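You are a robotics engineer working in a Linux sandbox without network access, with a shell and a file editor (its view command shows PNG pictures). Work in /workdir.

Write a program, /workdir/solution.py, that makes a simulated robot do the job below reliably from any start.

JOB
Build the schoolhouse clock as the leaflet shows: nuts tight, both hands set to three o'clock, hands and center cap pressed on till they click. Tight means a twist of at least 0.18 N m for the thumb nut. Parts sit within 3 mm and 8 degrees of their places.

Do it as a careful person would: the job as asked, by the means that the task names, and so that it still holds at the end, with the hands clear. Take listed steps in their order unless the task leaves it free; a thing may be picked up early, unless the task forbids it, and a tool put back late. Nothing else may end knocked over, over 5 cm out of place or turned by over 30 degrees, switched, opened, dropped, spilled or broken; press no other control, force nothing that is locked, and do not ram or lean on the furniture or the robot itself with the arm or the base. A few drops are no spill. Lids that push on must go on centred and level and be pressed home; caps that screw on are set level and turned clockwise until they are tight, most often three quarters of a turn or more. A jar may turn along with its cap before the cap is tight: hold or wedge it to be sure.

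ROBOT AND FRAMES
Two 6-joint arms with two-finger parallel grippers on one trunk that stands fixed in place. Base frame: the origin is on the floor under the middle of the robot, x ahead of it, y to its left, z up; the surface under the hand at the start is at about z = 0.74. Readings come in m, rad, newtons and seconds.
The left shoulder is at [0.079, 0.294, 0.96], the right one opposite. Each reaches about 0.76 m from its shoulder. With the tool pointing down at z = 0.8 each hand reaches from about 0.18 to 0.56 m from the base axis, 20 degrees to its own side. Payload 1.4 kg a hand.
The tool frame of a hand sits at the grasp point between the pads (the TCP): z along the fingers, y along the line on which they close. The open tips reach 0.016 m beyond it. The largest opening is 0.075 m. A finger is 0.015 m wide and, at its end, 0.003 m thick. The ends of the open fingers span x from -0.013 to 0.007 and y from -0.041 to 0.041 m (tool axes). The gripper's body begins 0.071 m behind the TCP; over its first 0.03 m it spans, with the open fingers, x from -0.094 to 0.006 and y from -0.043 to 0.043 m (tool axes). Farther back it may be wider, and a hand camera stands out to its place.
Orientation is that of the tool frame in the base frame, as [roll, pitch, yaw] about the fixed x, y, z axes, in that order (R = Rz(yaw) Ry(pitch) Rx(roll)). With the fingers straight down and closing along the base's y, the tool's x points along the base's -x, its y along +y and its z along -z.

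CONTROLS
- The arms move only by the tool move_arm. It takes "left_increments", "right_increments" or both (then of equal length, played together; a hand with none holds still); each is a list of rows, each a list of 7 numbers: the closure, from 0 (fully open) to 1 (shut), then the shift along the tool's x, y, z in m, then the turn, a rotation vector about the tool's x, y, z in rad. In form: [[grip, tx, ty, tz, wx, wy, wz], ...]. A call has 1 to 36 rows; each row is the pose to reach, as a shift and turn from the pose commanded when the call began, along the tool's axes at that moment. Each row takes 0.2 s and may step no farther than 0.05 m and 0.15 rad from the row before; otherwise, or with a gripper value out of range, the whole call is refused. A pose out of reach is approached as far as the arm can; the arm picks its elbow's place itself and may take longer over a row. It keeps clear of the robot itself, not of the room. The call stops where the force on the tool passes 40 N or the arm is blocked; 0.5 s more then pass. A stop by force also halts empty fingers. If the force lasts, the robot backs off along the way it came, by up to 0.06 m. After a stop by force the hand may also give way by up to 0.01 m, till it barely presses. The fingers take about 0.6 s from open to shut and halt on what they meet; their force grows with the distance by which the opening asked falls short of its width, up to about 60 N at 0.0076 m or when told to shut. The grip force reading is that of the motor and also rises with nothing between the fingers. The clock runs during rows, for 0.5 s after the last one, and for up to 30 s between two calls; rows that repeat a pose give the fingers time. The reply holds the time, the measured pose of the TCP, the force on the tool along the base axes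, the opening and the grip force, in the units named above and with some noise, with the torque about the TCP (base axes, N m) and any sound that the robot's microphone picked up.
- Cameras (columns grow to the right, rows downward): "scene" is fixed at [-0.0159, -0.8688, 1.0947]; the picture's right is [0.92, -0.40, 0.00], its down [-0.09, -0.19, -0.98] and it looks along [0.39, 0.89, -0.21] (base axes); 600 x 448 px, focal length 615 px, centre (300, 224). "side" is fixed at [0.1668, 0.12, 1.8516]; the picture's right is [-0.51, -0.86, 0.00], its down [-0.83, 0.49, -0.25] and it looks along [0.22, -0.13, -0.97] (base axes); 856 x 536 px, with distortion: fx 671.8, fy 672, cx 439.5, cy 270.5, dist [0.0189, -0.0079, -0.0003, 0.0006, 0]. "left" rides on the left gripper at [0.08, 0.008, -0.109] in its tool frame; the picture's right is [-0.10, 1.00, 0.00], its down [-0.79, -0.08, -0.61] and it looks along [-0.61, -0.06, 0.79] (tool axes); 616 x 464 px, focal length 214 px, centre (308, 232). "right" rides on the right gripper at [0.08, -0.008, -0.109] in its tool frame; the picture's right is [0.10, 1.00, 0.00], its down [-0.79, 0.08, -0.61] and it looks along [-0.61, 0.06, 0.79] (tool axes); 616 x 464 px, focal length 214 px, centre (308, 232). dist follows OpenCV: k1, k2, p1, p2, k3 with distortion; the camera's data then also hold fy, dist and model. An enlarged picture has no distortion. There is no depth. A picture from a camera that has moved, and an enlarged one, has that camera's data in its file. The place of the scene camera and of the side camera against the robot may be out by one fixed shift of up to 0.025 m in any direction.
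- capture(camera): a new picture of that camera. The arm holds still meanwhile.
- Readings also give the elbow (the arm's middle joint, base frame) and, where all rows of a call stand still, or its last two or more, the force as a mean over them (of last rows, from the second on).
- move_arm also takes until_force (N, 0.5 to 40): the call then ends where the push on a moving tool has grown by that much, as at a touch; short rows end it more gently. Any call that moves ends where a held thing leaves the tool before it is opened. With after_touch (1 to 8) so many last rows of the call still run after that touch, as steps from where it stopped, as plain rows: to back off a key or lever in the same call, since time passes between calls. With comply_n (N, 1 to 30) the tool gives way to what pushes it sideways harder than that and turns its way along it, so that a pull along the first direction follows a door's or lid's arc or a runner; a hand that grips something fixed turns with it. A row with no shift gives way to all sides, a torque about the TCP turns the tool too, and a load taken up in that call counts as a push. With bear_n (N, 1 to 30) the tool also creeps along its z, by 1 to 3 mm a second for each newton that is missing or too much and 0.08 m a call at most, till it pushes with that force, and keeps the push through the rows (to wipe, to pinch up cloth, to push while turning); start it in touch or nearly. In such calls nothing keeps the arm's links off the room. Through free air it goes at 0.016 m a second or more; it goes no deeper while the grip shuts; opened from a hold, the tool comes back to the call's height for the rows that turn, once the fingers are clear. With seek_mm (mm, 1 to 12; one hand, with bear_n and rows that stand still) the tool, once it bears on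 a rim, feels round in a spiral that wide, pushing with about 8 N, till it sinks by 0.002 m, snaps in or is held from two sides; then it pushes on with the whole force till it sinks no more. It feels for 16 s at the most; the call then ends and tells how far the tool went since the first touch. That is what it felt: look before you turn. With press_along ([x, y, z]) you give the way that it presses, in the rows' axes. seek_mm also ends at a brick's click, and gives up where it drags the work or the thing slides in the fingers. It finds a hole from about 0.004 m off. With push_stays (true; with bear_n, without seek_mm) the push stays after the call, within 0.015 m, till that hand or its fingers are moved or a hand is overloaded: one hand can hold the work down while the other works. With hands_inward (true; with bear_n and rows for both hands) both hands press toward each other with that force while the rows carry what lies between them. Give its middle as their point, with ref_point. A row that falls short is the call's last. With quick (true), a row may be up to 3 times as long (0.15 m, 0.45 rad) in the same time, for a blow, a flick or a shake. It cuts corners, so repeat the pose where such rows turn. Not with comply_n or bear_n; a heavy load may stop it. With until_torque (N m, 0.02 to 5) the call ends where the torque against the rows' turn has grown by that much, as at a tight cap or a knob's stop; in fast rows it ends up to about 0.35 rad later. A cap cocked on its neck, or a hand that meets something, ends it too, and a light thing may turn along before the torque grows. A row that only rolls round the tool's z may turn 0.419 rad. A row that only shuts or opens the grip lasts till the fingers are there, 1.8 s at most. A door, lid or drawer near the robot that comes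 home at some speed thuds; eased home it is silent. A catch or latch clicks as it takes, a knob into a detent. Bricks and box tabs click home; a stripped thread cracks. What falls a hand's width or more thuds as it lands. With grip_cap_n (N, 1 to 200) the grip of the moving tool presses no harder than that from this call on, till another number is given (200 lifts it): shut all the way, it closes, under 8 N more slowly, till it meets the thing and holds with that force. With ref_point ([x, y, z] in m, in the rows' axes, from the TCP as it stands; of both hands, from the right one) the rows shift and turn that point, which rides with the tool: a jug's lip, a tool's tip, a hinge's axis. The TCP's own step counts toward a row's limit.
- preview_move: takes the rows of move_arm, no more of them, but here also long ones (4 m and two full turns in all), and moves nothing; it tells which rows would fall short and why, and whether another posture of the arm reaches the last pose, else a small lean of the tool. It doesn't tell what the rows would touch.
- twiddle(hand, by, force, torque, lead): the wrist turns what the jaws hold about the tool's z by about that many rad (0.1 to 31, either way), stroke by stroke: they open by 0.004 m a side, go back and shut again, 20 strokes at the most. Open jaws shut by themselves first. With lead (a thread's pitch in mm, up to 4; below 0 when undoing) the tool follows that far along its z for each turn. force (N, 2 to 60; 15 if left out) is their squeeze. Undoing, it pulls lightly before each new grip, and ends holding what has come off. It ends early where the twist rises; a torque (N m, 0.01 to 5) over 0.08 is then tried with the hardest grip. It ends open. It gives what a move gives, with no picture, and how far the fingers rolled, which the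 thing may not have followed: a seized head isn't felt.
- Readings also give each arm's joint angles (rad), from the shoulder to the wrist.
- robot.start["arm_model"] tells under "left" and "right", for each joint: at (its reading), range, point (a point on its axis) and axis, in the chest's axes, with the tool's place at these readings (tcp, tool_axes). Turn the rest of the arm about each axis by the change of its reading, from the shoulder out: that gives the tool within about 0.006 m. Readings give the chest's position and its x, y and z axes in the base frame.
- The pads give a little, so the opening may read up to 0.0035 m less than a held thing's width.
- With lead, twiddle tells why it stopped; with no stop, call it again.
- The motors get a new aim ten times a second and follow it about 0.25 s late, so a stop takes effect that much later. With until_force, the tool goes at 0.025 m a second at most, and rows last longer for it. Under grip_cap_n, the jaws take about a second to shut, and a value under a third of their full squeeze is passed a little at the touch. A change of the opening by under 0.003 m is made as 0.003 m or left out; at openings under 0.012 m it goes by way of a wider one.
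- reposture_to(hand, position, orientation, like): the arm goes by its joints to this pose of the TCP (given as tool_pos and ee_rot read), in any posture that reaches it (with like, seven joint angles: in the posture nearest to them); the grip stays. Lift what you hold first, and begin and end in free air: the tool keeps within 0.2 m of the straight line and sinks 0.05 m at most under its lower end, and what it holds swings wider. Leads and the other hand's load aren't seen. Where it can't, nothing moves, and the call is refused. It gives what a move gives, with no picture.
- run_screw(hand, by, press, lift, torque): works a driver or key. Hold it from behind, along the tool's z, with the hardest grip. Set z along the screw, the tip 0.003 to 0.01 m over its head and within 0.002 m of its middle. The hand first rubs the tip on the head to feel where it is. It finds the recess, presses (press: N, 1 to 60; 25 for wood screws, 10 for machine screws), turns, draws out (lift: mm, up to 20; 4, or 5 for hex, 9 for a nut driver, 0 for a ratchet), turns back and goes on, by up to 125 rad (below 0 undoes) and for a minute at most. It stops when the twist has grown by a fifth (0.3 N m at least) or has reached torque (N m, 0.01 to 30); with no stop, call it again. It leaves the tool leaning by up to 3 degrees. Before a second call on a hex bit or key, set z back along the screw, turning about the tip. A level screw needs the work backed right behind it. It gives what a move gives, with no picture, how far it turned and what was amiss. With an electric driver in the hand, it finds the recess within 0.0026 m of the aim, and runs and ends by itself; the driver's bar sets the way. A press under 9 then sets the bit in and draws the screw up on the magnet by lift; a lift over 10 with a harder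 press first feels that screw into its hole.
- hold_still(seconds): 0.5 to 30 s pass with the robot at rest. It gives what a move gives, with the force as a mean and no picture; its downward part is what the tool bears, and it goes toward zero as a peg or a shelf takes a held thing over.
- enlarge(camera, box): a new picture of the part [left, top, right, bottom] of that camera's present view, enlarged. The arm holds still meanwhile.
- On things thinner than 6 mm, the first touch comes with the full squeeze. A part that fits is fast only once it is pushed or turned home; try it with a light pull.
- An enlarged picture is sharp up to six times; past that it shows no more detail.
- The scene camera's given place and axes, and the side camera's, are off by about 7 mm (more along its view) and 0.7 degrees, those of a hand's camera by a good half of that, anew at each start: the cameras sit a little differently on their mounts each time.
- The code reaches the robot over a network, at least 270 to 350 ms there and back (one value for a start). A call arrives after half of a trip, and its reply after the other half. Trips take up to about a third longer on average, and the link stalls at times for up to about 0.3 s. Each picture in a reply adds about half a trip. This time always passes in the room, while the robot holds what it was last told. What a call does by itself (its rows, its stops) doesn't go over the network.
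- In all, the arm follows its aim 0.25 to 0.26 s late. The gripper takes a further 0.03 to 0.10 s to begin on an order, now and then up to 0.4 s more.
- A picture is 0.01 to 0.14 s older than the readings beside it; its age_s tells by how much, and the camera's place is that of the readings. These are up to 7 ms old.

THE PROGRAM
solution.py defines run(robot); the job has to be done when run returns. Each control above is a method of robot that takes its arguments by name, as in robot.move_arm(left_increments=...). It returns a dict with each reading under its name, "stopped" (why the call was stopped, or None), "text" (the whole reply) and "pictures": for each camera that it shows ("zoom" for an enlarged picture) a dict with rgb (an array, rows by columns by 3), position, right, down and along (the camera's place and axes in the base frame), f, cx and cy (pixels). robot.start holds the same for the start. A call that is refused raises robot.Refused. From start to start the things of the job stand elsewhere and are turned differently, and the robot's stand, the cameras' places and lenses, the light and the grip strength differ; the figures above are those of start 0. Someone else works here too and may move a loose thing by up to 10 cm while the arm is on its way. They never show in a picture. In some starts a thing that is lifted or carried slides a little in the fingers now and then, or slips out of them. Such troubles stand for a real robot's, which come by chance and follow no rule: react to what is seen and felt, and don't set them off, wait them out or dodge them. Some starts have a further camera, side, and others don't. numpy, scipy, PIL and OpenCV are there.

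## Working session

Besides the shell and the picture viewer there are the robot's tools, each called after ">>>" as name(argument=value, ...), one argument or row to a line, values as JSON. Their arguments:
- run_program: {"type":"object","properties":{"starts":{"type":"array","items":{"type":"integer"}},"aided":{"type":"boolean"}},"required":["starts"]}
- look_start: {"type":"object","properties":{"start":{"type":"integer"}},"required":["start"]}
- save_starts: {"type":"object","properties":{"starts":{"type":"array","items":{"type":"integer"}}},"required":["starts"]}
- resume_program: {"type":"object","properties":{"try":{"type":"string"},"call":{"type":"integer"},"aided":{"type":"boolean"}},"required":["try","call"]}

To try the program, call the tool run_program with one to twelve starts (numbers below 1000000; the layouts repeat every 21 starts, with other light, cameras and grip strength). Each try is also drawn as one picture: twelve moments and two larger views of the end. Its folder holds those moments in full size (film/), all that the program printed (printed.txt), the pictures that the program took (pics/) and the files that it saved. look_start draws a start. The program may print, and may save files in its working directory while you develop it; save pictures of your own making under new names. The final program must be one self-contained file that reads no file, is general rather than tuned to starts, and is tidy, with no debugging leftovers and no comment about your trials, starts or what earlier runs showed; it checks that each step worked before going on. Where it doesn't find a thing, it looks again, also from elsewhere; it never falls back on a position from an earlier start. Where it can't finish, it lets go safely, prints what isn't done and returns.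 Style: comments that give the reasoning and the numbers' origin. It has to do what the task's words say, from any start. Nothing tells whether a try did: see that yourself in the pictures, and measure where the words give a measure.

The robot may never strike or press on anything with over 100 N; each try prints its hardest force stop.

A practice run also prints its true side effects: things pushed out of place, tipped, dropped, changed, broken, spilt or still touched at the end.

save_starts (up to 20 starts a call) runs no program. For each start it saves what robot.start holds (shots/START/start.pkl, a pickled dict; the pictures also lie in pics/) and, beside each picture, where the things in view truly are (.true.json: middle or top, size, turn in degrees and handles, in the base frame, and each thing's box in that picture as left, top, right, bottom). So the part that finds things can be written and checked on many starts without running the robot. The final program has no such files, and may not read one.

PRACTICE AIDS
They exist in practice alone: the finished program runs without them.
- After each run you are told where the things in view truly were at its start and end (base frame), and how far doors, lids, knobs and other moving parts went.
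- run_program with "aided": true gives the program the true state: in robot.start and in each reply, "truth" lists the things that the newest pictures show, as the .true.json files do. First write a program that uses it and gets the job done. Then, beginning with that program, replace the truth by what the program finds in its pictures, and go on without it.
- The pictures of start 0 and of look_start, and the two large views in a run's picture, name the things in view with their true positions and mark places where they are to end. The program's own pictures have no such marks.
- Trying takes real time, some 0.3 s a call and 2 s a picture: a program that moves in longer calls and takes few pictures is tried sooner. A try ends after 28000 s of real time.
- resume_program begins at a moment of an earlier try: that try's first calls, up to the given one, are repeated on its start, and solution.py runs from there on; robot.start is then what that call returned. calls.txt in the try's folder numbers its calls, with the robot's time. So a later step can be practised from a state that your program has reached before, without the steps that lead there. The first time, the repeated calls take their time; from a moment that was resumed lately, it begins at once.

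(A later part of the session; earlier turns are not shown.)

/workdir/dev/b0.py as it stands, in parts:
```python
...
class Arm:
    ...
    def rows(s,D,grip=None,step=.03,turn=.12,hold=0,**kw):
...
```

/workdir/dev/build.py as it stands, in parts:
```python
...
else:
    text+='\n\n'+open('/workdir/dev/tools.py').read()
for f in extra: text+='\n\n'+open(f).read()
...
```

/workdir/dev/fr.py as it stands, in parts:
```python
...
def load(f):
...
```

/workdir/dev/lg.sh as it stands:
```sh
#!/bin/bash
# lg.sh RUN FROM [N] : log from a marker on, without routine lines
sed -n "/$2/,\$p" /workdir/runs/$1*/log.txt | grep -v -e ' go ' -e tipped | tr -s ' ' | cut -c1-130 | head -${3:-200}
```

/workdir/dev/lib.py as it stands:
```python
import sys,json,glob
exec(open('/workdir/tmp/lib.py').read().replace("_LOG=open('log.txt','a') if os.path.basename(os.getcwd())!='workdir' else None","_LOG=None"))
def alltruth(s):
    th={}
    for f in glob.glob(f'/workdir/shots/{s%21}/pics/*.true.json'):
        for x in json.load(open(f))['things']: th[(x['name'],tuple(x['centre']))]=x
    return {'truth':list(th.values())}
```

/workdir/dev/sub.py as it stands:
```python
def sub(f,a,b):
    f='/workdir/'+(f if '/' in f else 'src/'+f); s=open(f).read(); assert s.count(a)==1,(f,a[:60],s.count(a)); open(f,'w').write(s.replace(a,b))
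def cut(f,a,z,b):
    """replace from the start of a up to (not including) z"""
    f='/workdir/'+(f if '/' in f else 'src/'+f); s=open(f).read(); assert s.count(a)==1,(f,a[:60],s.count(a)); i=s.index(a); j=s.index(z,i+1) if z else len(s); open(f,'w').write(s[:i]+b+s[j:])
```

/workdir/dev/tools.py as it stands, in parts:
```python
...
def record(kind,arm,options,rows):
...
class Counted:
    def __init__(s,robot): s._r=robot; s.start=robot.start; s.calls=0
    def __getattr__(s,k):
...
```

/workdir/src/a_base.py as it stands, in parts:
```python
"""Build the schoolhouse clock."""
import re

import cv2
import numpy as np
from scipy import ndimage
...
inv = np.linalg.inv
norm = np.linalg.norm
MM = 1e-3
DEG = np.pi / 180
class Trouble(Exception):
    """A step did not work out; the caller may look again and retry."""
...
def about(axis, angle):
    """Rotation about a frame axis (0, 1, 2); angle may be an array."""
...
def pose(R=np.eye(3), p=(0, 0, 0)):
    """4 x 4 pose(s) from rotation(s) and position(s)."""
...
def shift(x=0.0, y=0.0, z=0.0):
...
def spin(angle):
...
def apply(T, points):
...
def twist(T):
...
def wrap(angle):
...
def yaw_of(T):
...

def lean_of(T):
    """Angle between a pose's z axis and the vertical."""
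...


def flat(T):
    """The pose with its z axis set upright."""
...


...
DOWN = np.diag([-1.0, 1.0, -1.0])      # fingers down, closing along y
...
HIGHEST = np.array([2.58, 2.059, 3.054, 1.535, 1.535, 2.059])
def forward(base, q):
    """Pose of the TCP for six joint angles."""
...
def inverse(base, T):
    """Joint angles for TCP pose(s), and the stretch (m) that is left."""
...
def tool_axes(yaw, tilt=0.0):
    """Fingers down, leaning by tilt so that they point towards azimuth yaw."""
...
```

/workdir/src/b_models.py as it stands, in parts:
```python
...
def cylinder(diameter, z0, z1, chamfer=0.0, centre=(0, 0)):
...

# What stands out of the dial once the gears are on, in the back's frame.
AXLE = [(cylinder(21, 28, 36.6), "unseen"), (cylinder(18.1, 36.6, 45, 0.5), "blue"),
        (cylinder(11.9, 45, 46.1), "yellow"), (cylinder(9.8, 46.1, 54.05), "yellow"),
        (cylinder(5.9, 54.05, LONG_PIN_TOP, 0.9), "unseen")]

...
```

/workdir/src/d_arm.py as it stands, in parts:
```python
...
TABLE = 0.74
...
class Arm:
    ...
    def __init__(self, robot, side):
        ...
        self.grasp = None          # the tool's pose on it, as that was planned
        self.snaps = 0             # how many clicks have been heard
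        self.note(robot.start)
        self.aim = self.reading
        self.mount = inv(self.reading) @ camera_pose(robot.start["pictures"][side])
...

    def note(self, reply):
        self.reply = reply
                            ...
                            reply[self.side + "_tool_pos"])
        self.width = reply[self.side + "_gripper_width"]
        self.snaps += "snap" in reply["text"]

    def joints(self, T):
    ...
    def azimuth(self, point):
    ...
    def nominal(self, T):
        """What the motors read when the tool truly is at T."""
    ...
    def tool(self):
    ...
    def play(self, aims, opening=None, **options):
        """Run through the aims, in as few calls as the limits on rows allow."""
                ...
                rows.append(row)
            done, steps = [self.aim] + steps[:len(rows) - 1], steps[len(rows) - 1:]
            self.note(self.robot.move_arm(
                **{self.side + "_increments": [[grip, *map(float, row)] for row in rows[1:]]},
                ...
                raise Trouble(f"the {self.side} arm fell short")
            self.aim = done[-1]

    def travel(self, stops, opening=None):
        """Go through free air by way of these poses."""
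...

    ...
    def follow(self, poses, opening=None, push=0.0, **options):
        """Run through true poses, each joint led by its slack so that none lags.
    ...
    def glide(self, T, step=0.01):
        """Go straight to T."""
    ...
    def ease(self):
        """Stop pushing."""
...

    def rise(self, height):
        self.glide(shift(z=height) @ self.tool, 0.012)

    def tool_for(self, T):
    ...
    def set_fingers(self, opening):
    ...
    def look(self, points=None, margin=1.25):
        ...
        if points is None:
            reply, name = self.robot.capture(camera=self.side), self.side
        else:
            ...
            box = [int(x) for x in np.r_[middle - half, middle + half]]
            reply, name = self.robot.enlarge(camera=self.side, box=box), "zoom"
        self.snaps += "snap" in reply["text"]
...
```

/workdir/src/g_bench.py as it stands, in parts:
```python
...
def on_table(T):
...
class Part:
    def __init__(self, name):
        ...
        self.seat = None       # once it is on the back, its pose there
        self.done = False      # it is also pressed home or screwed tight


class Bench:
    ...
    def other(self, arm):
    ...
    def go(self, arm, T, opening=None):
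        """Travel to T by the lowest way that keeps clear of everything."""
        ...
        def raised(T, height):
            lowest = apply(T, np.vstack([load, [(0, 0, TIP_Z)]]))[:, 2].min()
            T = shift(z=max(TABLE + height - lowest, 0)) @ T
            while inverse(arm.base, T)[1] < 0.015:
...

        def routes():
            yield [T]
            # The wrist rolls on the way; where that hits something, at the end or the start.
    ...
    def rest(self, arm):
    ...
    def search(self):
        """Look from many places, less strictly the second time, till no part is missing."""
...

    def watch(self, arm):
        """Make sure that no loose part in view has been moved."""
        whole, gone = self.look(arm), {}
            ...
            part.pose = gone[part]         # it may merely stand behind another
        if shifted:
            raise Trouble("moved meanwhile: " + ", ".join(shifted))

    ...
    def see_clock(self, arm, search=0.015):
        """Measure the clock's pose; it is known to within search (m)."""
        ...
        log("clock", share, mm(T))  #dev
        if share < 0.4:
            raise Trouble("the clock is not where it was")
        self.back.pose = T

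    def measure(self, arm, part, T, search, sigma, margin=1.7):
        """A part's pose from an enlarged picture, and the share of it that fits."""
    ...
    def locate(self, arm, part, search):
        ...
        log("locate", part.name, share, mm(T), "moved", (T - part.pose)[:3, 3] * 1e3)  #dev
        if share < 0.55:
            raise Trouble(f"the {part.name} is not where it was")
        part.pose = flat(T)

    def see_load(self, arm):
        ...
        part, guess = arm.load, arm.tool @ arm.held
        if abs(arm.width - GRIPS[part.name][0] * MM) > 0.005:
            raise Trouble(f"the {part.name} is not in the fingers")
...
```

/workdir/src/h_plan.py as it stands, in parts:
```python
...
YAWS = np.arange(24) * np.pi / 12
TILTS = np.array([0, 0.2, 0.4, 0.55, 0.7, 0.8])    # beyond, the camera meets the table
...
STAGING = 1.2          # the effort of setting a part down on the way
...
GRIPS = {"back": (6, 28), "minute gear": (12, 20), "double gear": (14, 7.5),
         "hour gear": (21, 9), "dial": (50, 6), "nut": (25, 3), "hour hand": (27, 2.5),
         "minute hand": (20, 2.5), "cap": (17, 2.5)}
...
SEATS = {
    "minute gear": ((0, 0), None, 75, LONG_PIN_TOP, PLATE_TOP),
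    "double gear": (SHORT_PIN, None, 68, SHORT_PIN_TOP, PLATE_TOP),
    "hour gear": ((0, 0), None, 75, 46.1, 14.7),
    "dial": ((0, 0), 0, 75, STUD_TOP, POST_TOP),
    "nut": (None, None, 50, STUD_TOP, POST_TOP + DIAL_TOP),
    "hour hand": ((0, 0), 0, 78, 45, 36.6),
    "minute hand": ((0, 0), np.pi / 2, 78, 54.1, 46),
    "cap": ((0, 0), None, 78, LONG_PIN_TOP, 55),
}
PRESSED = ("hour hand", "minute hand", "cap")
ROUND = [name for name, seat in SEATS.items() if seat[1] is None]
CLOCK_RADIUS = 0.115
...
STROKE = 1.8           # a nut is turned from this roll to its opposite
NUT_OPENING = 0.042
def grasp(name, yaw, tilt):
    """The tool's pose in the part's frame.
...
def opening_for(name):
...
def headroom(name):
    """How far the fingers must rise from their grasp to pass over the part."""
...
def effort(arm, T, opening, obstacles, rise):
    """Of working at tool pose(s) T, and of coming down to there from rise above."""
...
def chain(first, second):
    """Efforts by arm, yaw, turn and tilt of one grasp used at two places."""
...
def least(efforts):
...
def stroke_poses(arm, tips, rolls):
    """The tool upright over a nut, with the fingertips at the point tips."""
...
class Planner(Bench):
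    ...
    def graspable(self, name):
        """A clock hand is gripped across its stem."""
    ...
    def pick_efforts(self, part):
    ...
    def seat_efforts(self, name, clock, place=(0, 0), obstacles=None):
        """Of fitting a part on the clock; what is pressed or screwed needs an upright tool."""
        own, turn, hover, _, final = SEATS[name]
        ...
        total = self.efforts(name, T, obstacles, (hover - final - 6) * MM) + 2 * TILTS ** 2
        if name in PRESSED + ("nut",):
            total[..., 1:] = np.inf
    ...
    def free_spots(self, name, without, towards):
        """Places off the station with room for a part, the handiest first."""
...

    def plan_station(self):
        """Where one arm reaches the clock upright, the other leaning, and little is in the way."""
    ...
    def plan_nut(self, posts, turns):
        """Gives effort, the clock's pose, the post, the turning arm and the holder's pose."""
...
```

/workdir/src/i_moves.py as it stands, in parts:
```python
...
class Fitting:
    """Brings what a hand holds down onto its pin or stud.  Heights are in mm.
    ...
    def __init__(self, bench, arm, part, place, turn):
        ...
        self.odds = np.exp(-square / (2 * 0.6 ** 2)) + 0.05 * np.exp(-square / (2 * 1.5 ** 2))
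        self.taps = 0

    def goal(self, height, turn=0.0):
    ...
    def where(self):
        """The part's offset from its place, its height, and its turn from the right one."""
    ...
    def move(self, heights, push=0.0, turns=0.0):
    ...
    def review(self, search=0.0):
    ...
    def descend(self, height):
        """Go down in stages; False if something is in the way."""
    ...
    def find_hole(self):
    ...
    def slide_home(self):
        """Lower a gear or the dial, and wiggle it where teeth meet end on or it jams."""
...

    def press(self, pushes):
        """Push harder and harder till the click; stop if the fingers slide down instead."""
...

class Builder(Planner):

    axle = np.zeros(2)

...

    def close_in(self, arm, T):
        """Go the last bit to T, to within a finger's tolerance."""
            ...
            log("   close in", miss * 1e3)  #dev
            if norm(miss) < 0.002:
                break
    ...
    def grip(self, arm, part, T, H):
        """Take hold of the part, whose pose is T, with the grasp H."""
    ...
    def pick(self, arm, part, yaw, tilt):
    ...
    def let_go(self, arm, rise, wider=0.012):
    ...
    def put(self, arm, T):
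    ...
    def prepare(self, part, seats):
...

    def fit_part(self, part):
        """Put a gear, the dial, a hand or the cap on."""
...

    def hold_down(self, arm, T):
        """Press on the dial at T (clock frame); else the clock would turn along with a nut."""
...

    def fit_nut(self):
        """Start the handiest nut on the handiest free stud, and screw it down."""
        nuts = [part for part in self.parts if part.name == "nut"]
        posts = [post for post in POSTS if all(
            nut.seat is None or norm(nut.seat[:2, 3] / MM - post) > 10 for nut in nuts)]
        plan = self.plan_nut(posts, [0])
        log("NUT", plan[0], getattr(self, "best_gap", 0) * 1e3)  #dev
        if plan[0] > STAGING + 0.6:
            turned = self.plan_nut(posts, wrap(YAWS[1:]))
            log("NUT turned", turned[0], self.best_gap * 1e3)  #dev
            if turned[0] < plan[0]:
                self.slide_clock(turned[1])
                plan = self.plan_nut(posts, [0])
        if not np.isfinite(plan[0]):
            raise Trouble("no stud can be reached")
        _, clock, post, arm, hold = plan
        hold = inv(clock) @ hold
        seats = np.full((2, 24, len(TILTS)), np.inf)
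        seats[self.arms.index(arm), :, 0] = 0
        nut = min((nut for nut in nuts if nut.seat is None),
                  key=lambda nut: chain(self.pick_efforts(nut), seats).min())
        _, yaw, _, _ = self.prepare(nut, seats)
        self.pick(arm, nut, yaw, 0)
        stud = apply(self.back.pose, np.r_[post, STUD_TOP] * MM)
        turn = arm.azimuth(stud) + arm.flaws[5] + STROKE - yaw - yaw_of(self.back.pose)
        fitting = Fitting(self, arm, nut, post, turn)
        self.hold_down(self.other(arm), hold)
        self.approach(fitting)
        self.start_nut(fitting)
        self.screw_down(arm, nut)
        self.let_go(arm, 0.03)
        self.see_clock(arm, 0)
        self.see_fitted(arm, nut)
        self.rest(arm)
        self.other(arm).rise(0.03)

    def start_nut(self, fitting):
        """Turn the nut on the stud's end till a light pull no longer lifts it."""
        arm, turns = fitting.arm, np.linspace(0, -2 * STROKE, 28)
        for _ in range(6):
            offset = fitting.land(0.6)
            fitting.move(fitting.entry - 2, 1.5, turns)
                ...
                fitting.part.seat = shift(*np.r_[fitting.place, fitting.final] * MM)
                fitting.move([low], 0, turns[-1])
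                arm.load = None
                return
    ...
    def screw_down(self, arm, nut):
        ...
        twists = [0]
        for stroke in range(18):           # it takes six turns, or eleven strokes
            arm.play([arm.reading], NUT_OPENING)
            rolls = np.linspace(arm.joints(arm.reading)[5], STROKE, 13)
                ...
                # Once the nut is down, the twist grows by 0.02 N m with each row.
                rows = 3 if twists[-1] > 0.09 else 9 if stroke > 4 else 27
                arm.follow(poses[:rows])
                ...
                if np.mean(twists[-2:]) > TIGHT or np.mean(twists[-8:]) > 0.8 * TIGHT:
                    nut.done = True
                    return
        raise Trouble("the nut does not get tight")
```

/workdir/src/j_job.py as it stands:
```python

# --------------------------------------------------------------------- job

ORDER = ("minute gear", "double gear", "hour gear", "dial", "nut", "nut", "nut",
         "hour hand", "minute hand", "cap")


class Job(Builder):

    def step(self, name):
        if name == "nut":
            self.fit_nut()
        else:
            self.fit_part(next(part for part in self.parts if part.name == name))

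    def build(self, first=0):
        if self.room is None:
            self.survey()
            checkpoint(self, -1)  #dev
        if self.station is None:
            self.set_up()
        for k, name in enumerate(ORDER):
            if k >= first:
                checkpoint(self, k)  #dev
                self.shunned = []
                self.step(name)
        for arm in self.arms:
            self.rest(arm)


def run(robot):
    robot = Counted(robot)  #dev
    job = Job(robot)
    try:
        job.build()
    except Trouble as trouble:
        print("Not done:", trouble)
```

View /workdir/runs/034_start12/film.png

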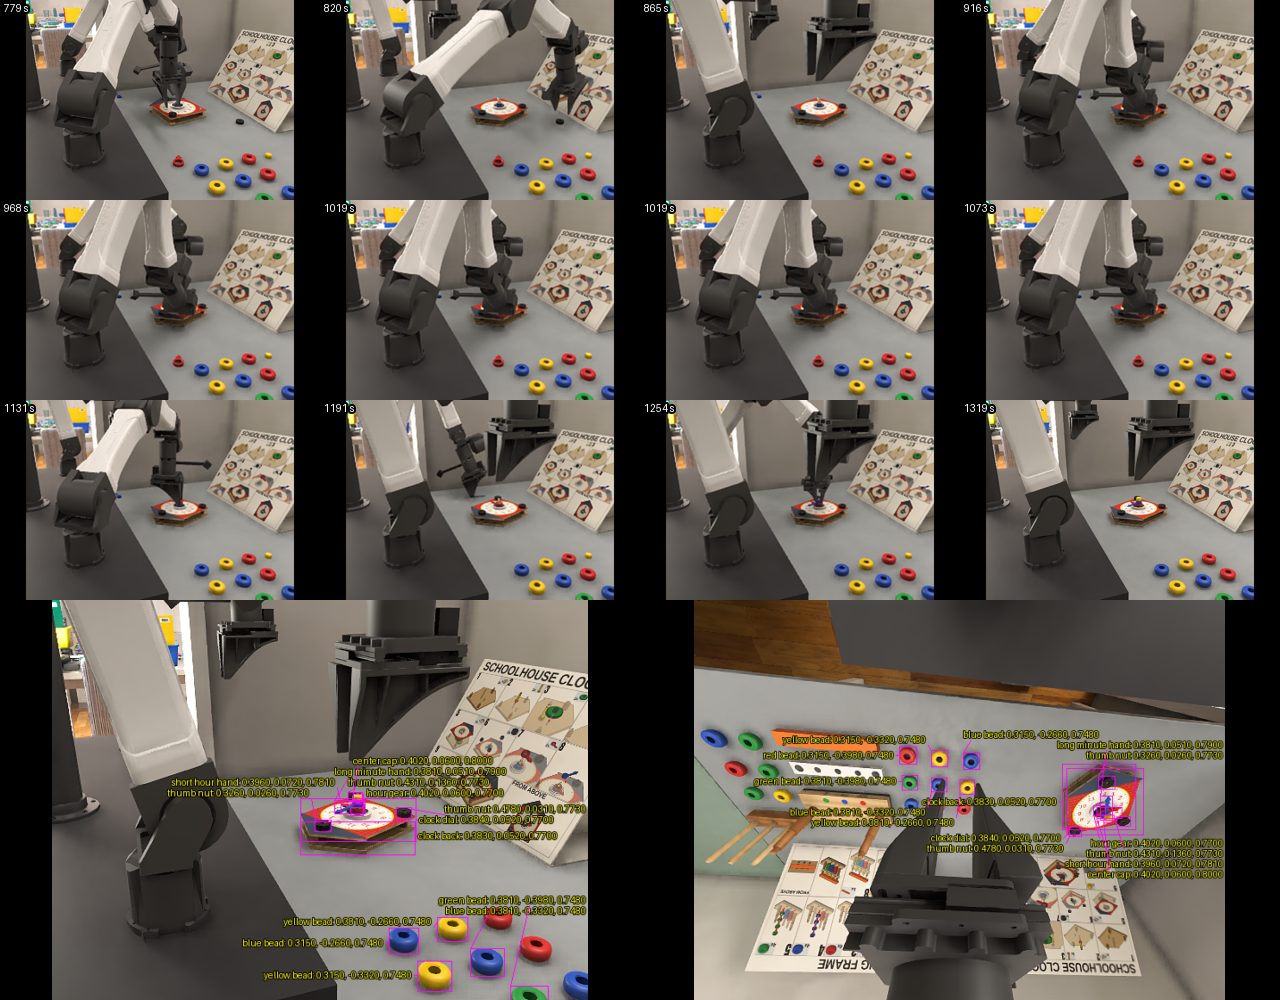

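```bash
cd /workdir
ls runs/033_start12 | grep -i axle; cat dev/show.py; python3 dev/show.py 033 1 700 axle; dev/lg.sh 033 '===== 7' 90 | cut -c1-100
```

```text
s1100_029_axle.pk
# show.py run cols width patterns...
import sys,glob
exec(open('/workdir/tmp/lib.py').read().replace("_LOG=open('log.txt','a') if os.path.basename(os.getcwd())!='workdir' else None","_LOG=None"))
d=glob.glob('/workdir/runs/'+sys.argv[1]+'*')[0]
fs=[f for p in sys.argv[4:] for f in sorted(glob.glob(d+'/s*'+p+'*.pk'))]
ims=[]
for f in fs:
    v,th=unsnap(f); ims.append((os.path.basename(f)[1:-3],draw(v,*th)))
sheet(ims,int(sys.argv[2]),int(sys.argv[3]))
1088.1 ===== 7 calls 145 cpu 5.41
1088.1 PLAN hour hand pick 0.0121 seat 7.72e-06 direct 0.261 staged inf
1098.4 clock 0.749 [396.24 65.29 742.27 0.08 -0.09 115.26]
1100.2 clock 0.758 [396.47 65.3 742.44 0.08 0.1 115.25]
1100.2 AXLE 0.398 [ 0.4 -0.35]
1100.2 PICK hour hand right 0.524 0
1107.3 locate hour hand 0.98 [ 275.21 -213.92 740.27 -0.08 0.09 65.95] moved [5.14 4.21 0.27]
1109.7 locate hour hand 0.99 [ 274.65 -214.12 740.77 -0.22 0.24 66.12] moved [-0.55 -0.21 0.5 ]
1112.0 close in [-0.56 -0.4 0.04]
1113.8 grip hour hand 25.8
1115.3 load hour hand 1 25.8 change [ 0.37 0.31 -0.32 -0.01 0.02 -0. ] in tool [-0.86 0.08 18.85]
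1122.0 clock 0.726 [396.77 65.64 742.83 0.05 -0.01 115.28]
1122.0 load hour hand 0.659 25.8 change [-0.22 -0.16 0.44 0. 0. -0.07] in tool [-0.59 0.05 18.41]
1126.5 at [ 0.72 -0.12] 66.4 0.000823 push 0 [3.9, 4.6, 0.4] 
1128.1 at [-0.14 2.33] 50.2 0.000384 push 0 [-3.3, -5.1, -1.2] 
1128.1 clock 0.72 [396.37 65.33 742.74 0.21 0.04 115.15]
1128.1 load hour hand 0.901 25.8 change [-0.13 -0.09 0.18 -0. 0.03 0.04] in tool [-0.43 0.04 18.23]
1131.5 at [-0.88 -1.18] 45 -0.00128 push 2 [-2.4, -2.5, 2.7] 
1133.9 at [-0.51 0.37] 39.5 0.00133 push 2 [2.0, 3.4, 0.2] 
1133.9 CAUGHT hour hand 2 [-0.51 0.37] in tool [0.25 0.57]
1135.1 at [1.01 1.31] 38.2 0.00132 push 4 [-0.8, -1.4, 3.7] 
1136.3 at [1.5 1.09] 38.2 0.0054 push 5.5 [3.5, 3.9, 6.1] 
1137.6 at [1.83 1.5 ] 37.7 0.00342 push 7 [2.9, 4.3, 8.0] 
1138.8 at [1.75 1.5 ] 37.3 0.00311 push 8.5 [1.9, 2.3, 8.4] 
1140.1 at [0.3 1.69] 36.4 -0.00104 push 10 [-3.2, -4.2, 7.3] 
1141.3 at [0.79 1.87] 36.2 0.00116 push 11.5 [0.2, -1.3, 10.0] 
1142.5 at [0.64 2.05] 35.1 -0.000844 push 13 [-1.1, -1.8, 10.4] heard: snap
1147.4 clock 0.748 [396.46 64.6 742.72 0.12 0. 115.2 ]
1147.4 FITTED hour hand 0.993 [ 0.19 -0.13 1.75 -0.01 0.08 0.03]
1147.4 ===== 8 calls 183 cpu 6.31
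1147.4 PLAN minute hand pick 0.225 seat 0.00274 direct inf staged 1.98
1147.4 PICK minute hand left 6.02 0.4
1165.9 locate minute hand 0.962 [236.86 312.97 741.8 0.18 -0.22 93.83] moved [ 0.09 -0.62 1.8 ]
1168.2 locate minute hand 0.973 [236.73 312.67 742.17 0.14 -0.2 93.82] moved [-0.13 -0.3 0.37]
1170.7 close in [-2.43 0.2 0.19]
1171.9 close in [ 0.31 0.68 -0.25]
1173.1 grip minute hand 18.2
1174.5 load minute hand 0.977 18.2 change [ 0.64 -0.19 0.15 -0.02 -0.07 -0.82] in tool [ 4.53 -0.02 
1174.5 PUT minute hand [360. 270. 740. 0. 0. -11.04]
1186.5 load minute hand 0.839 18.2 change [-0.52 0.19 0.48 -0.02 -0.1 0.08] in tool [ 4.85 0.04 18.4
1193.8 locate minute hand 0.8 [362.62 268.99 741.2 0.07 0.01 -10.66] moved [ 0.27 -0.43 1.2 ]
1193.8 PLAN minute hand pick 0.000269 seat 0.00274 direct 0.425 staged inf
1193.8 PICK minute hand left 0.524 0
1197.2 locate minute hand 0.945 [362.88 271.27 741.14 0.08 -0.05 -10.36] moved [ 0.26 2.28 -0.06]
1199.6 locate minute hand 0.9 [363.01 270.47 741.11 0.05 -0.01 -10.35] moved [ 0.13 -0.81 -0.03]
1201.9 close in [-1.47 -0.21 -0.28]
1203.1 grip minute hand 18.8
1204.5 load minute hand 1 18.8 change [ 0.88 0.39 0.01 -0. 0. -1.24] in tool [-2.54 -0.1 18.2 ]
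1213.1 clock 0.79 [395.74 62.2 741.44 0.2 0.21 114.52]
1213.1 load minute hand 0.812 18.8 change [-0.01 -0.03 0. 0. -0. -0. ] in tool [-2.51 -0.13 18.19]
1217.4 at [-0.03 1.98] 66.7 0.000487 push 0 [-0.6, 1.0, 0.2] 
1219.1 at [0.22 0.83] 61.2 0.000426 push 0 [-0.4, 1.0, -1.0] 
1219.1 clock 0.782 [395.97 62.85 742.07 0.03 0.38 114.66]
1219.1 load minute hand 0.837 18.8 change [-0.01 -0. 0.04 -0. 0. -0.01] in tool [-2.51 -0.13 18.15]
1223.0 at [-0.6 0.1] 53.6 -4.49e-05 push 2 [0.3, 0.1, 2.6] 
1225.4 at [-1.19 -0.43] 53.9 -3.42e-05 push 2 [1.7, -1.2, 5.2] 
1227.8 at [ 1.56 -0.1 ] 53.8 0.00384 push 2 [-1.1, 0.7, 3.3] 
1230.3 at [-0.33 -0.18] 53.7 -0.00202 push 2 [0.6, 0.2, 2.4] 
1230.3 clock 0.737 [395.51 62.07 741.51 0.09 0.41 114.56]
1230.3 load minute hand 0.702 18.8 change [-0.16 -0.02 0.15 0. -0. -0.08] in tool [-2.36 -0.06 18. ]
1234.2 at [1.41 0.11] 54.5 0.00229 push 2 [-1.0, 1.4, 2.6] 
1236.6 at [-0.49 -1.13] 54.3 -0.000696 push 2 [-1.4, 0.9, 3.8] 
1239.0 at [-0.91 -1.01] 54.2 -0.000846 push 2 [-2.2, 0.7, 3.3] 
1241.5 at [ 2.62 -0.33] 54.7 0.0021 push 2 [1.8, -2.3, 2.6] 
1241.5 clock 0.753 [395.66 62.31 741.75 0.04 0.48 114.64]
1241.5 load minute hand 0.812 18.8 change [ 0.03 -0.09 0.08 -0. 0.01 0.15] in tool [-2.33 -0.15 17.9
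1245.4 at [1.12 0.68] 48.2 0.00151 push 2 [-0.9, 1.1, -0.3] 
1245.4 CAUGHT minute hand 9 [1.12 0.68] in tool [-0. -1.31]
1246.6 at [0.51 1.25] 47.3 -0.00149 push 4 [-0.3, 0.3, 3.0] 
1247.9 at [0.22 1.69] 47.1 -0.0014 push 5.5 [3.8, -2.6, 5.0] 
1249.2 at [1.4 1.45] 46.4 -0.000348 push 7 [-0.2, 1.3, 6.4] 
1250.4 at [0.78 1.51] 46.5 -0.00135 push 8.5 [0.4, 0.1, 8.1] 
1251.6 at [1.63 1.18] 46.1 -0.00136 push 10 [-0.9, 1.3, 8.4] 
1252.9 at [1.58 1.98] 46 -0.00137 push 11.5 [-0.8, 1.1, 9.8] 
1254.1 at [1.55 2.32] 45.6 -0.0014 push 13 [-1.9, 1.4, 10.9] 
1255.3 at [1.81 2.13] 45.1 -0.0004 push 14.5 [-2.5, 1.2, 11.4] 
1256.7 at [1.12 2.3 ] 45.1 -0.0024 push 16 [2.0, -1.1, 13.8] 
1257.9 at [1.52 2.33] 43.8 -0.00134 push 17.5 [-0.6, -0.4, 14.8] heard: snap
1262.8 clock 0.775 [395.21 62.33 741.73 0.03 0.49 114.61]
1262.8 FITTED minute hand 0.642 [-0.21 -0.44 0.92 0. 0.01 -0.1 ]
1262.8 ===== 9 calls 255 cpu 8.21
1262.8 PLAN cap pick 0.000511 seat 0.0528 direct 0.831 staged inf
1262.8 PICK cap right 0 0
1274.7 locate cap 0.897 [ 501.39 -261.36 738.96 -0.01 -0. -23.86] moved [ 1.1 -3.44 -1.04]
1277.1 locate cap 0.925 [ 502.19 -262.35 738.96 -0.04 0. -25.6 ] moved [ 0.79 -0.99 -0. ]
1279.6 close in [-2.05 0.42 -0.34]
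1280.8 close in [ 1.5 0.9 -0.3]
1282.1 grip cap 15.7
1283.5 load cap 0.833 15.7 change [ 1.15 0.75 -0.76 -0. 0. 2.36] in tool [ 0.2 0.2 18.96]
```

View /workdir/tmp/m.png

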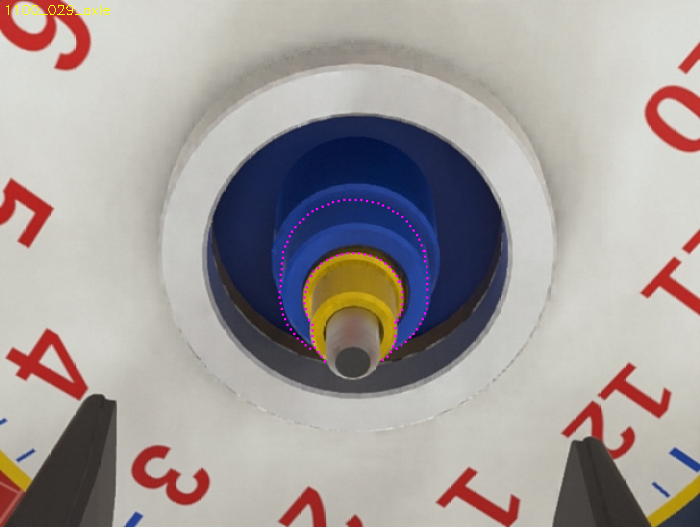

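```bash
cd /workdir && cat > /tmp/e.py <<'E'
from sub import *
sub('b_models.py','''# What stands out of the dial once the gears are on, in the back's frame.
AXLE = [(cylinder(21, 28, 36.6), "unseen"), (cylinder(18.1, 36.6, 45, 0.5), "blue"),
        (cylinder(11.9, 45, 46.1), "yellow"), (cylinder(9.8, 46.1, 54.05), "yellow"),
''','''# What stands out of the dial once the gears are on, in the back's frame.  The
# hour gear's tube is blue on blue there and shows no edge.
AXLE = [(cylinder(18.1, 36.6, 45, 0.5), "unseen"),
        (cylinder(11.9, 45, 46.1), "yellow"), (cylinder(9.8, 46.1, 54.05), "yellow"),
''')
cut('a_base.py','def lean_of(T):','def flat(T):','')
# arm
sub('d_arm.py','''        self.snaps = 0             # how many clicks have been heard
''','''        self.snaps = 0             # how many clicks have been heard
        self.astray = False        # after a stop, the robot's aim is not known exactly
''')
cut('d_arm.py','''            self.note(self.robot.move_arm(''','''    def travel(self''','''            self.note(self.call("move_arm", **options, **{
                self.side + "_increments": [[grip, *map(float, row)] for row in rows[1:]]}))
            record("play", self, options, rows[1:])  #dev
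            if self.reply["stopped"] or "out of reach" in self.reply["text"]:
                self.aim, self.astray = self.reading, True
                raise Trouble(f"the {self.side} arm was stopped or fell short")
            self.aim = done[-1]

    def reset_aim(self):
        """Rows are steps from the robot's last aim; this is the one call that sets it outright."""
        self.note(self.call(
            "reposture_to", hand=self.side, position=self.reply[self.side + "_tool_pos"],
            orientation=self.reply[self.side + "_ee_rot"], like=self.reply[self.side + "_joint angles"]))
        self.astray = False

''')
sub('d_arm.py','''    def reset_aim(self):
        """Rows are steps from the robot's last aim; this is the one call that sets it outright."""
''','''    def reset_aim(self):
        """Rows are steps from the robot's last aim; this is the one call that sets it outright."""
        self.aim = self.reading
''')
sub('d_arm.py','''            done, steps = [self.aim] + steps[:len(rows) - 1], steps[len(rows) - 1:]''','''            last, steps = steps[len(rows) - 2], steps[len(rows) - 1:]''')
sub('d_arm.py','self.aim = done[-1]','self.aim = last')
sub('d_arm.py','''    def note(self, reply):''','''    def call(self, control, **arguments):
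        try:
            reply = getattr(self.robot, control)(**arguments)
        except self.robot.Refused as refusal:
            raise Trouble(f"{control} was refused: {refusal}") from refusal
        self.snaps += "snap" in reply["text"]
        return reply

    def note(self, reply):''')
sub('d_arm.py','''        self.width = reply[self.side + "_gripper_width"]
        self.snaps += "snap" in reply["text"]
''','''        self.width = reply[self.side + "_gripper_width"]
''')
sub('d_arm.py','self.robot.capture(camera=self.side)','self.call("capture", camera=self.side)')
sub('d_arm.py','self.robot.enlarge(camera=self.side, box=box)','self.call("enlarge", camera=self.side, box=box)')
sub('d_arm.py','''        self.snaps += "snap" in reply["text"]
        view =''','''        view =''')
sub('d_arm.py','''    def rise(self, height):
        self.glide(shift(z=height) @ self.tool, 0.012)
''','''    def above(self, T, height):
        """The pose this much over T, drawn in or leaning where the arm needs that."""
        T = shift(z=height) @ T
        while inverse(self.base, T)[1] < 0.012:
            T = shift(*about(2, self.azimuth(T[:3, 3])) @ (-0.003, 0, 0)) @ T
        q = self.joints(T)
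        q[3] = min(q[3], HIGHEST[3] + self.flaws[3] - 0.07)
        return forward(self.base, q)

    def rise(self, height):
        self.glide(self.above(self.tool, height), 0.012)

    def holds(self, part):
        return abs(self.width - GRIPS[part.name][0] * MM) < 0.005
''')
cut('g_bench.py','''            T = shift(z=max(TABLE + height - lowest, 0)) @ T''','''
        def routes''','''            return arm.above(T, max(TABLE + height - lowest, 0))
''')
sub('a_base.py','import re\n\n','')
sub('g_bench.py','''        if abs(arm.width - GRIPS[part.name][0] * MM) > 0.005:''','''        if not arm.holds(part):''')
sub('i_moves.py','''        if abs(arm.width - GRIPS[part.name][0] * MM) > 0.005:''','''        if not arm.holds(part):''')
sub('dev/tools.py','''s.start=robot.start; s.calls=0''','''s.start=robot.start; s.calls=0; s.Refused=robot.Refused''')
E
PYTHONPATH=dev python3 /tmp/e.py; python3 - <<'E'
import pickle
s=pickle.load(open('/workdir/shots/0/start.pkl','rb')); print([k for k in s])
E
grep -h -o "out of reach[^|]*" runs/03*/play.txt | cut -c1-260 | sort | uniq -c | head; cat runs/0[23]*/play.txt | sed 's/.*| //' | tr ';' '\n' | grep -v -e 'left_' -e 'right_' -e time_s -e chest -e ' joints' | sed 's/[0-9.-]\+/N/g' | sort | uniq -c | sort -rn | cut -c1-220 | head -20
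```

```text
['stopped', 'text', 'time_s', 'left_tool_pos', 'left_ee_rot', 'left_ft_force', 'left_wrist_torque', 'left_gripper_width', 'left_grip_force', 'left_joint angles', 'left_elbow', 'right_tool_pos', 'right_ee_rot', 'right_ft_force', 'right_wrist_torque', 'right_gripper_width', 'right_grip_force', 'right_joint angles', 'right_elbow', 'chest position', 'chest axes', 'pictures', 'arm_model']
      1 out of reach, approached as far as the arm can: row 16 (row 16: the arm would meet the other arm; short by 0.008 m and 0.017 rad) ; right joints allow a turn about the tool's z of: [1.92, 0.0] ; chest position: [0.0, 0.0, 0.9599] ; chest axes: [[1.0, 0.0, 0.0]
      1 out of reach, approached as far as the arm can: row 8 (row 8: joint 4 at its end (1 is at the shoulder); short by 0.008 m and 0.0 rad) ; right joints allow a turn about the tool's z of: [1.92, -2.269] ; chest position: [0.0, 0.0, 0.9599] ; chest axes: [[1.0, 0
      1 out of reach, approached as far as the arm can: row 8 (row 8: the arm would meet the robot's body; short by 0.024 m and 0.087 rad) ; right joints allow a turn about the tool's z of: [0.524, 0.0] ; chest position: [-0.0001, 0.0, 0.9599] ; chest axes: [[1.0, 0.0
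     45  stops so far: N, the hardest at N N
      5  short by N m and N rad) 
      5  heard: snap
      2  right hand out of reach, approached as far as the arm can: row N (row N: the arm can't take that pose from this posture
      1  the right tool went since the first touch: [N, N, N] 
      1  the commanded pose is now the measured one
      1  stops so far: N, the hardest at N N 
      1  stopped in row N (right hand): the force on the tool passed its limit at N N (the readings are from after the stop)
      1  right hand out of reach, approached as far as the arm can: row N (row N: the arm would meet the robot's body
      1  right hand out of reach, approached as far as the arm can: row N (row N: the arm would meet the other arm
      1  right hand out of reach, approached as far as the arm can: row N (row N: joint N at its end (N is at the shoulder)
```

```bash
cd /workdir && cat > /tmp/e.py <<'E'
from sub import *
sub('g_bench.py','''        self.done = False      # it is also pressed home or screwed tight
''','''        self.fast = False      # it has clicked, or is screwed tight
        self.done = False      # and it has been seen to sit right
        self.strokes = 0       # how often a nut has been turned
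''')
sub('g_bench.py','''        if share < 0.4:
            raise Trouble("the clock is not where it was")''','''        if share < 0.4:
            self.back.pose = None
            raise Trouble("the clock is not where it was")''')
sub('g_bench.py','''        if share < 0.55:
            raise Trouble(f"the {part.name} is not where it was")''','''        if share < 0.55:
            part.pose = None
            raise Trouble(f"the {part.name} is not where it was")''')
sub('h_plan.py','''    "hour hand": ((0, 0), 0, 78, 45, 36.6),
    "minute hand": ((0, 0), np.pi / 2, 78, 54.1, 46),
    "cap": ((0, 0), None, 78, LONG_PIN_TOP, 55),''','''    "hour hand": ((0, 0), 0, 78, 45, 37.3),
    "minute hand": ((0, 0), np.pi / 2, 78, 54.1, 46.2),
    "cap": ((0, 0), None, 78, LONG_PIN_TOP, 55),''')
sub('h_plan.py','''PRESSED = ("hour hand", "minute hand", "cap")
''','''# What clicks on, and the opening at which the fingertips stand on its rim.
PRESSED = {"hour hand": 0.0195, "minute hand": 0.0115, "cap": 0.0}
''')
sub('h_plan.py','if name in PRESSED + ("nut",):','if name in PRESSED:')
sub('h_plan.py','what is pressed or screwed needs an upright tool','what is pressed on needs an upright tool')
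sub('h_plan.py','''    def plan_station(self):''','''    def plan_parking(self, arm):
        """Where the arm can set down what it holds."""
        part, obstacles, best = arm.load, self.obstacles(), (np.inf, None)
        for spot in self.free_spots(part.name, part, arm.tool[:3, 3])[:400:4]:
            T = pose(about(2, YAWS), np.r_[spot, TABLE])
            total = effort(arm, T @ arm.grasp, opening_for(part.name), obstacles,
                           headroom(part.name) + 0.01)
            if total.min() < best[0] - 0.2:
                best = (total.min(), T[np.argmin(total)])
        if best[1] is None:
            raise Trouble(f"there is no place to set the {part.name} down")
        return best[1]

    def plan_station(self):''')
cut('i_moves.py','''    def fit_part(self, part):''','''    def hold_down(self''','''    def bring(self, part):
        """Fetch a gear, the dial, a hand or the cap, and get it started on its pin or studs."""
        place, turn, _, _, final = SEATS[part.name]
        arm, yaw, tilt, more = self.prepare(part, self.seat_efforts(part.name, self.back.pose))
        turn = (turn or 0) + more
        if part.name in ("dial", "hour hand"):
            # These hide what they go on, so the hand looks first, from where it will be.
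            T = shift(z=final * MM) @ grasp(part.name, yaw, tilt)
            self.come_over(arm, T, 0.042, opening_for(part.name))
        if part.name == "hour hand":
            self.axle = self.see_axle(arm)
        if part.name in PRESSED:
            place = self.axle
        self.pick(arm, part, yaw, tilt)
        fitting = Fitting(self, arm, part, place, turn)
        if part.name == "double gear":     # its wheel only just clears the minute gear's tube
            fitting.wanted = np.array([4.0, 0])
        self.approach(fitting)
        fitting.descend(fitting.entry + 6)
        fitting.wanted = np.zeros(2)
        fitting.find_hole()
        part.seat = shift(*np.r_[place, final] * MM) @ spin(turn)
        return fitting

    def visit(self, part):
        """Bring a hand over a part that is on the clock; gives the arm and a grasp."""
        efforts = self.seat_efforts(part.name, self.back.pose) + self.graspable(part.name)
        if not np.isfinite(efforts.min()):
            raise Trouble(f"the {part.name} cannot be reached on the clock")
        a, yaw, tilt = least(efforts)
        arm, H = self.arms[a], grasp(part.name, YAWS[yaw], TILTS[tilt])
        _, turn, hover, _, final = SEATS[part.name]
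        self.come_over(arm, pose(about(2, turn or 0), part.seat[:3, 3]) @ H, (hover - final) * MM,
                       opening_for(part.name))
        return arm, H

    def take_again(self, part):
        """Grip a part that is on its pin, but too high or turned wrong."""
        arm, H = self.visit(part)
        turn = SEATS[part.name][1]
        T = part.seat @ self.see_fitted(arm, part)
        self.grip(arm, part, self.back.pose @ (pose(p=T[:3, 3]) if turn is None else T), H)
        arm.load = part
        fitting = Fitting(self, arm, part, part.seat[:2, 3] / MM, turn or 0)
        fitting.review()
        for _ in range(3):
            _, height, wrong = fitting.where()
            fitting.move(height, 0, np.linspace(wrong, 0, 4))
        return fitting

    def fit_part(self, part):
        """Put a gear, the dial, a hand or the cap on, and see that it sits."""
        fitting = self.bring(part) if part.seat is None else self.take_again(part)
        arm, snaps = fitting.arm, fitting.snaps
        if part.name not in PRESSED:
            fitting.slide_home()
        elif not part.fast:
            fitting.descend(fitting.final + 3)
            fitting.press()
        if part.name in ROUND:
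            part.seat = pose(p=part.seat[:3, 3]) @ spin(
                yaw_of(inv(self.back.pose) @ arm.tool @ arm.held))
        part.fast |= arm.snaps > snaps
        self.let_go(arm, (fitting.hover - fitting.final) * MM, 0.008)
        if part.name in PRESSED and not part.fast:
            self.tamp(arm, part)
        self.inspect(arm, part)

    def tamp(self, arm, part):
        """Press a hub home with the fingertips on its rim, where they cannot slide down."""
        arm.set_fingers(PRESSED[part.name])
        self.see_clock(arm)
        rim = self.back.pose @ part.seat @ self.see_fitted(arm, part)
        rim = apply(rim, (0, 0, corners(part.shape, np.eye(4))[:, 2].max() + TIP_Z))
        T, snaps = pose(tool_axes(yaw_of(arm.tool @ DOWN)), rim), arm.snaps
        self.close_in(arm, shift(z=0.005) @ T, 0.001)
        # The arm stops at 40 N as read, of which its friction may be 5.
        for push in np.arange(5, 36, 2.5):
            arm.follow([T, T], push=push)
            log("   tamp", push, mm(inv(T) @ arm.tool), arm.reply[arm.side + "_ft_force"], said(arm.reply))  #dev
            part.fast = arm.snaps > snaps
            if part.fast:
                break
        arm.ease()
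        arm.rise(0.03)
        if not part.fast:
            raise Trouble(f"the {part.name} does not click")
        arm.set_fingers(opening_for(part.name))

    def see_fitted(self, arm, part):
        """A fitted part's pose against its seat; one that is not there has to be sought."""
        if part is self.dial:              # the clock's pose has just been taken from it
            return shift(z=self.back.pose[2, 3] - TABLE)
        for turn in (0.9, -1.8, 0):
            seat = self.back.pose @ part.seat
            T, share = self.measure(arm, part, seat, 0.006,
                                    (0.0005, 0.0005, 0.004, 0.002, 0.002, 0.2))
            log("FITTED", part.name, share, mm(inv(seat) @ T))  #dev
            if share > 0.35:
                return inv(seat) @ T
            if turn:
                self.go(arm, lookout(arm, seat[:3, 3], np.sign(turn) * 0.9, 0.2, 0.08))
                self.see_clock(arm)
        part.seat, part.fast = None, False
        raise Trouble(f"the {part.name} is not on the clock")

    def inspect(self, arm, part):
        """The task allows 3 mm and 8 degrees; half of that angle is left for backlash."""
        self.see_clock(arm)
        T = self.see_fitted(arm, part)
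        if T[2, 3] > (0.006 if part is self.dial else 0.003):
            raise Trouble(f"the {part.name} sits too high")
        if part.name.endswith("hand") and abs(yaw_of(T)) > 4 * DEG:
            raise Trouble(f"the {part.name} does not point to three o'clock")
        part.done = True

''')
cut('i_moves.py','''    def press(self, pushes):''','''

class Builder''','''    def press(self):
        """Push harder and harder till the click, but not till the fingers slide (25 N)."""
        level = max(self.height, self.final)
        for push in np.arange(4, 20, 1.5):
            self.move([level], push)
            # The arm gives 0.14 mm to the newton more than its motors tell.
            if self.arm.snaps > self.snaps or self.height + 0.14 * push < self.final - 1.5:
                break
''')
sub('i_moves.py','''        self.taps = 0
''','''        self.taps, self.snaps = 0, arm.snaps
''')
sub('i_moves.py','def close_in(self, arm, T):','def close_in(self, arm, T, within=0.002):')
sub('i_moves.py','if norm(miss) < 0.002:','if norm(miss) < within:')
cut('i_moves.py','''    def fit_nut(self):''','''    def start_nut(self''','''    def fit_nut(self):
        """Screw the handiest nut onto the handiest free stud, or go on with a loose one."""
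        nuts = [part for part in self.parts if part.name == "nut"]
        taken = {tuple(np.round(nut.seat[:2, 3] / MM, 1)): nut
                 for nut in nuts if nut.seat is not None}
        posts = ([post for post in taken if not taken[post].done]
                 or [post for post in POSTS if post not in taken])
        plan = self.plan_nut(posts, [0])
        log("NUT", plan[0], getattr(self, "best_gap", 0) * 1e3)  #dev
        if plan[0] > STAGING + 0.6:
            turned = self.plan_nut(posts, wrap(YAWS[1:]))
            log("NUT turned", turned[0], self.best_gap * 1e3)  #dev
            if turned[0] < plan[0]:
                self.slide_clock(turned[1])
                plan = self.plan_nut(posts, [0])
        if not np.isfinite(plan[0]):
            raise Trouble("no stud can be reached")
        _, clock, post, arm, hold = plan
        hold, nut = inv(clock) @ hold, taken.get(post)
        stud = apply(clock, np.r_[post, STUD_TOP] * MM)
        if nut is None:
            seats = np.full((2, 24, len(TILTS)), np.inf)
            seats[self.arms.index(arm), :, 0] = 0
            nut = min((nut for nut in nuts if nut.seat is None),
                      key=lambda nut: chain(self.pick_efforts(nut), seats).min())
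            _, yaw, _, _ = self.prepare(nut, seats)
            self.pick(arm, nut, yaw, 0)
            self.hold_down(self.other(arm), hold)
            turn = arm.azimuth(stud) + arm.flaws[5] + STROKE - yaw - yaw_of(clock)
            self.start_nut(Fitting(self, arm, nut, post, turn))
        else:
            self.hold_down(self.other(arm), hold)
            self.go(arm, stroke_poses(arm, stud + (0, 0, 0.02), 0), NUT_OPENING)
            self.see_clock(arm)
            arm.glide(stroke_poses(arm, apply(self.back.pose, nut.seat[:3, 3] + (0, 0, 0.006)), 0))
        self.screw_down(arm, nut)
        self.let_go(arm, 0.03)
        self.other(arm).ease()
        self.inspect(arm, nut)
        self.rest(arm)
        self.other(arm).rise(0.03)

''')
sub('i_moves.py','''        arm, turns = fitting.arm, np.linspace(0, -2 * STROKE, 28)
''','''        arm, turns = fitting.arm, np.linspace(0, -2 * STROKE, 28)
        self.approach(fitting)
''')
sub('i_moves.py','''                fitting.move([low], 0, turns[-1])
''','''                fitting.part.strokes = 1
                fitting.move([low], 0, turns[-1])
''')
sub('i_moves.py','''        for stroke in range(18):           # it takes six turns, or eleven strokes
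''','''        for stroke in range(16):           # it takes six turns, or eleven strokes
''')
sub('i_moves.py','''9 if stroke > 4 else 27''','''9 if nut.strokes > 5 else 27''')
sub('i_moves.py','''                    nut.done = True
                    return
''','''                    return
            nut.strokes += 1
''')
open('/workdir/src/j_job.py','w').write('''

# --------------------------------------------------------------------- job

TRIES = 5


class Job(Builder):
    """The leaflet's steps in their order, each begun afresh after a mishap."""

    def get_clear(self, arm):
        """Stop pushing, let go of what is on the clock, and lift the hand."""
        arm.ease()
        if arm.load and (arm.load.seat is not None or not arm.holds(arm.load)):
            arm.load = None
        if arm.load is None and arm.opening == 0:
            arm.set_fingers(arm.width + 0.01)
        low = TABLE + 0.11 - arm.tool[2, 3]
        if low > 0:
            arm.rise(min(low, 0.06))
        if arm.astray:
            arm.reset_aim()

    def recover(self):
        """Get back to empty hands at rest, and to knowing where everything is."""
        arms = sorted(self.arms, key=lambda arm: arm.load is None)
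        for arm in arms:
            self.get_clear(arm)
        for arm in arms:
            self.rest(arm)
        if self.room is None:
            return
        for arm in arms:
            self.watch(arm, False)
        self.search()
        for arm in arms:
            if arm.load:
                self.put(arm, self.plan_parking(arm))

    def attempt(self, step, *arguments):
        self.shunned = []
        for tries in range(1, TRIES + 1):
            try:
                if tries > 1:
                    self.recover()
                return step(*arguments)
            except Trouble as trouble:
                log("TROUBLE", trouble)  #dev
                print("trouble:", round(NOW[0]), trouble)  #dev
                if tries == TRIES:
                    raise

    def fit(self, part):
        """One step of the leaflet; the clock is first brought to its station."""
        if self.station is None or norm(self.back.pose[:2, 3] - self.station) > 0.025:
            if all(other.seat is None for other in self.parts):
                self.set_up()
            elif self.dial.done:
                self.slide_clock(pose(on_table(self.back.pose)[:3, :3], np.r_[self.station, TABLE]))
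        if part.name == "nut":
            self.fit_nut()
        else:
            self.fit_part(part)

    def finish(self):
        """Pressing the cap on may have turned the hands, so they are read once more."""
        hour, minute = self.parts[-3:-1]
        if not minute.done:
            self.fit_part(minute)
        arm, _ = self.visit(self.parts[-1])
        minute.done = False
        self.inspect(arm, minute)
        hour.done = abs(yaw_of(self.see_fitted(arm, hour))) < 8 * DEG
        for arm in self.arms:
            self.rest(arm)

    def build(self, first=0):
        if self.room is None:
            self.attempt(self.survey)
            checkpoint(self, -1)  #dev
        for k, part in enumerate(self.parts[2:5] + [self.dial] + self.parts[5:]):
            if k >= first:
                checkpoint(self, k)  #dev
                self.attempt(self.fit, part)
        checkpoint(self, 10)  #dev
        self.attempt(self.finish)

    def give_up(self):
        """Set down what is held and get clear, as far as that still works."""
        for arm in self.arms:
            with suppress(Trouble):
                self.get_clear(arm)
        for arm in sorted(self.arms, key=lambda arm: arm.load is not None):
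            with suppress(Trouble):
                if arm.load:
                    self.put(arm, self.plan_parking(arm))
                self.rest(arm)


def run(robot):
    robot = Counted(robot)  #dev
    job = Job(robot)
    try:
        job.build()
    except Trouble as trouble:
        print("Given up:", trouble)
        job.give_up()
    undone = [part.name for part in job.parts[1:] if not part.done]
    print("Not done: " + ", ".join(undone) if undone else "The clock is built.")
''')
sub('a_base.py','import cv2\n','from contextlib import suppress\n\nimport cv2\n')
sub('g_bench.py','''    def watch(self, arm):
        """Make sure that no loose part in view has been moved."""''','''    def watch(self, arm, complain=True):
        """Make sure that no loose part in view has been moved."""''')
sub('g_bench.py','        if shifted:\n','        if shifted and complain:\n')
E
PYTHONPATH=dev python3 /tmp/e.py; head -12 src/a_base.py
cat > dev/x19.py <<'E'
def run(robot):
    job=Job(Counted(robot)); arm=job.arms[1]
    def probe(tag):
        out=[]
        A=arm.nominal(outlook(arm,0.2,0.3,0.2,0.15))
        for d in (1,-1,1,-1):
            arm.play([shift(0.02*d,0.02*d,0.02*d)@A, shift(0.01*d,0.01*d,0.01*d)@A, A]); out.append(twist(inv(A)@arm.reading))
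        print(tag,np.mean(out,0)*1e3)
    arm.travel([outlook(arm,0.2,0.3,0.2,0.15)])
    probe('before')
    try: arm.play([shift(x=0.3)@arm.aim])
    except Trouble as t: print(t,said(arm.reply)[:300])
    arm.travel([outlook(arm,0.2,0.3,0.2,0.15)])
    probe('astray')
    r0=arm.reading; t=arm.reply['time_s']
    arm.reset_aim(); print(said(arm.reply)[:300],twist(inv(r0)@arm.reading)*1e3,arm.reply['time_s']-t)
    probe('reset')
    arm.reset_aim(); probe('reset')
E
python3 dev/build.py dev/x19.py
```

```text
"""Build the schoolhouse clock."""
from contextlib import suppress

import cv2
import numpy as np
from scipy import ndimage
from scipy.optimize import least_squares
from scipy.spatial.distance import cdist
from scipy.spatial.transform import Rotation

inv = np.linalg.inv
norm = np.linalg.norm
```

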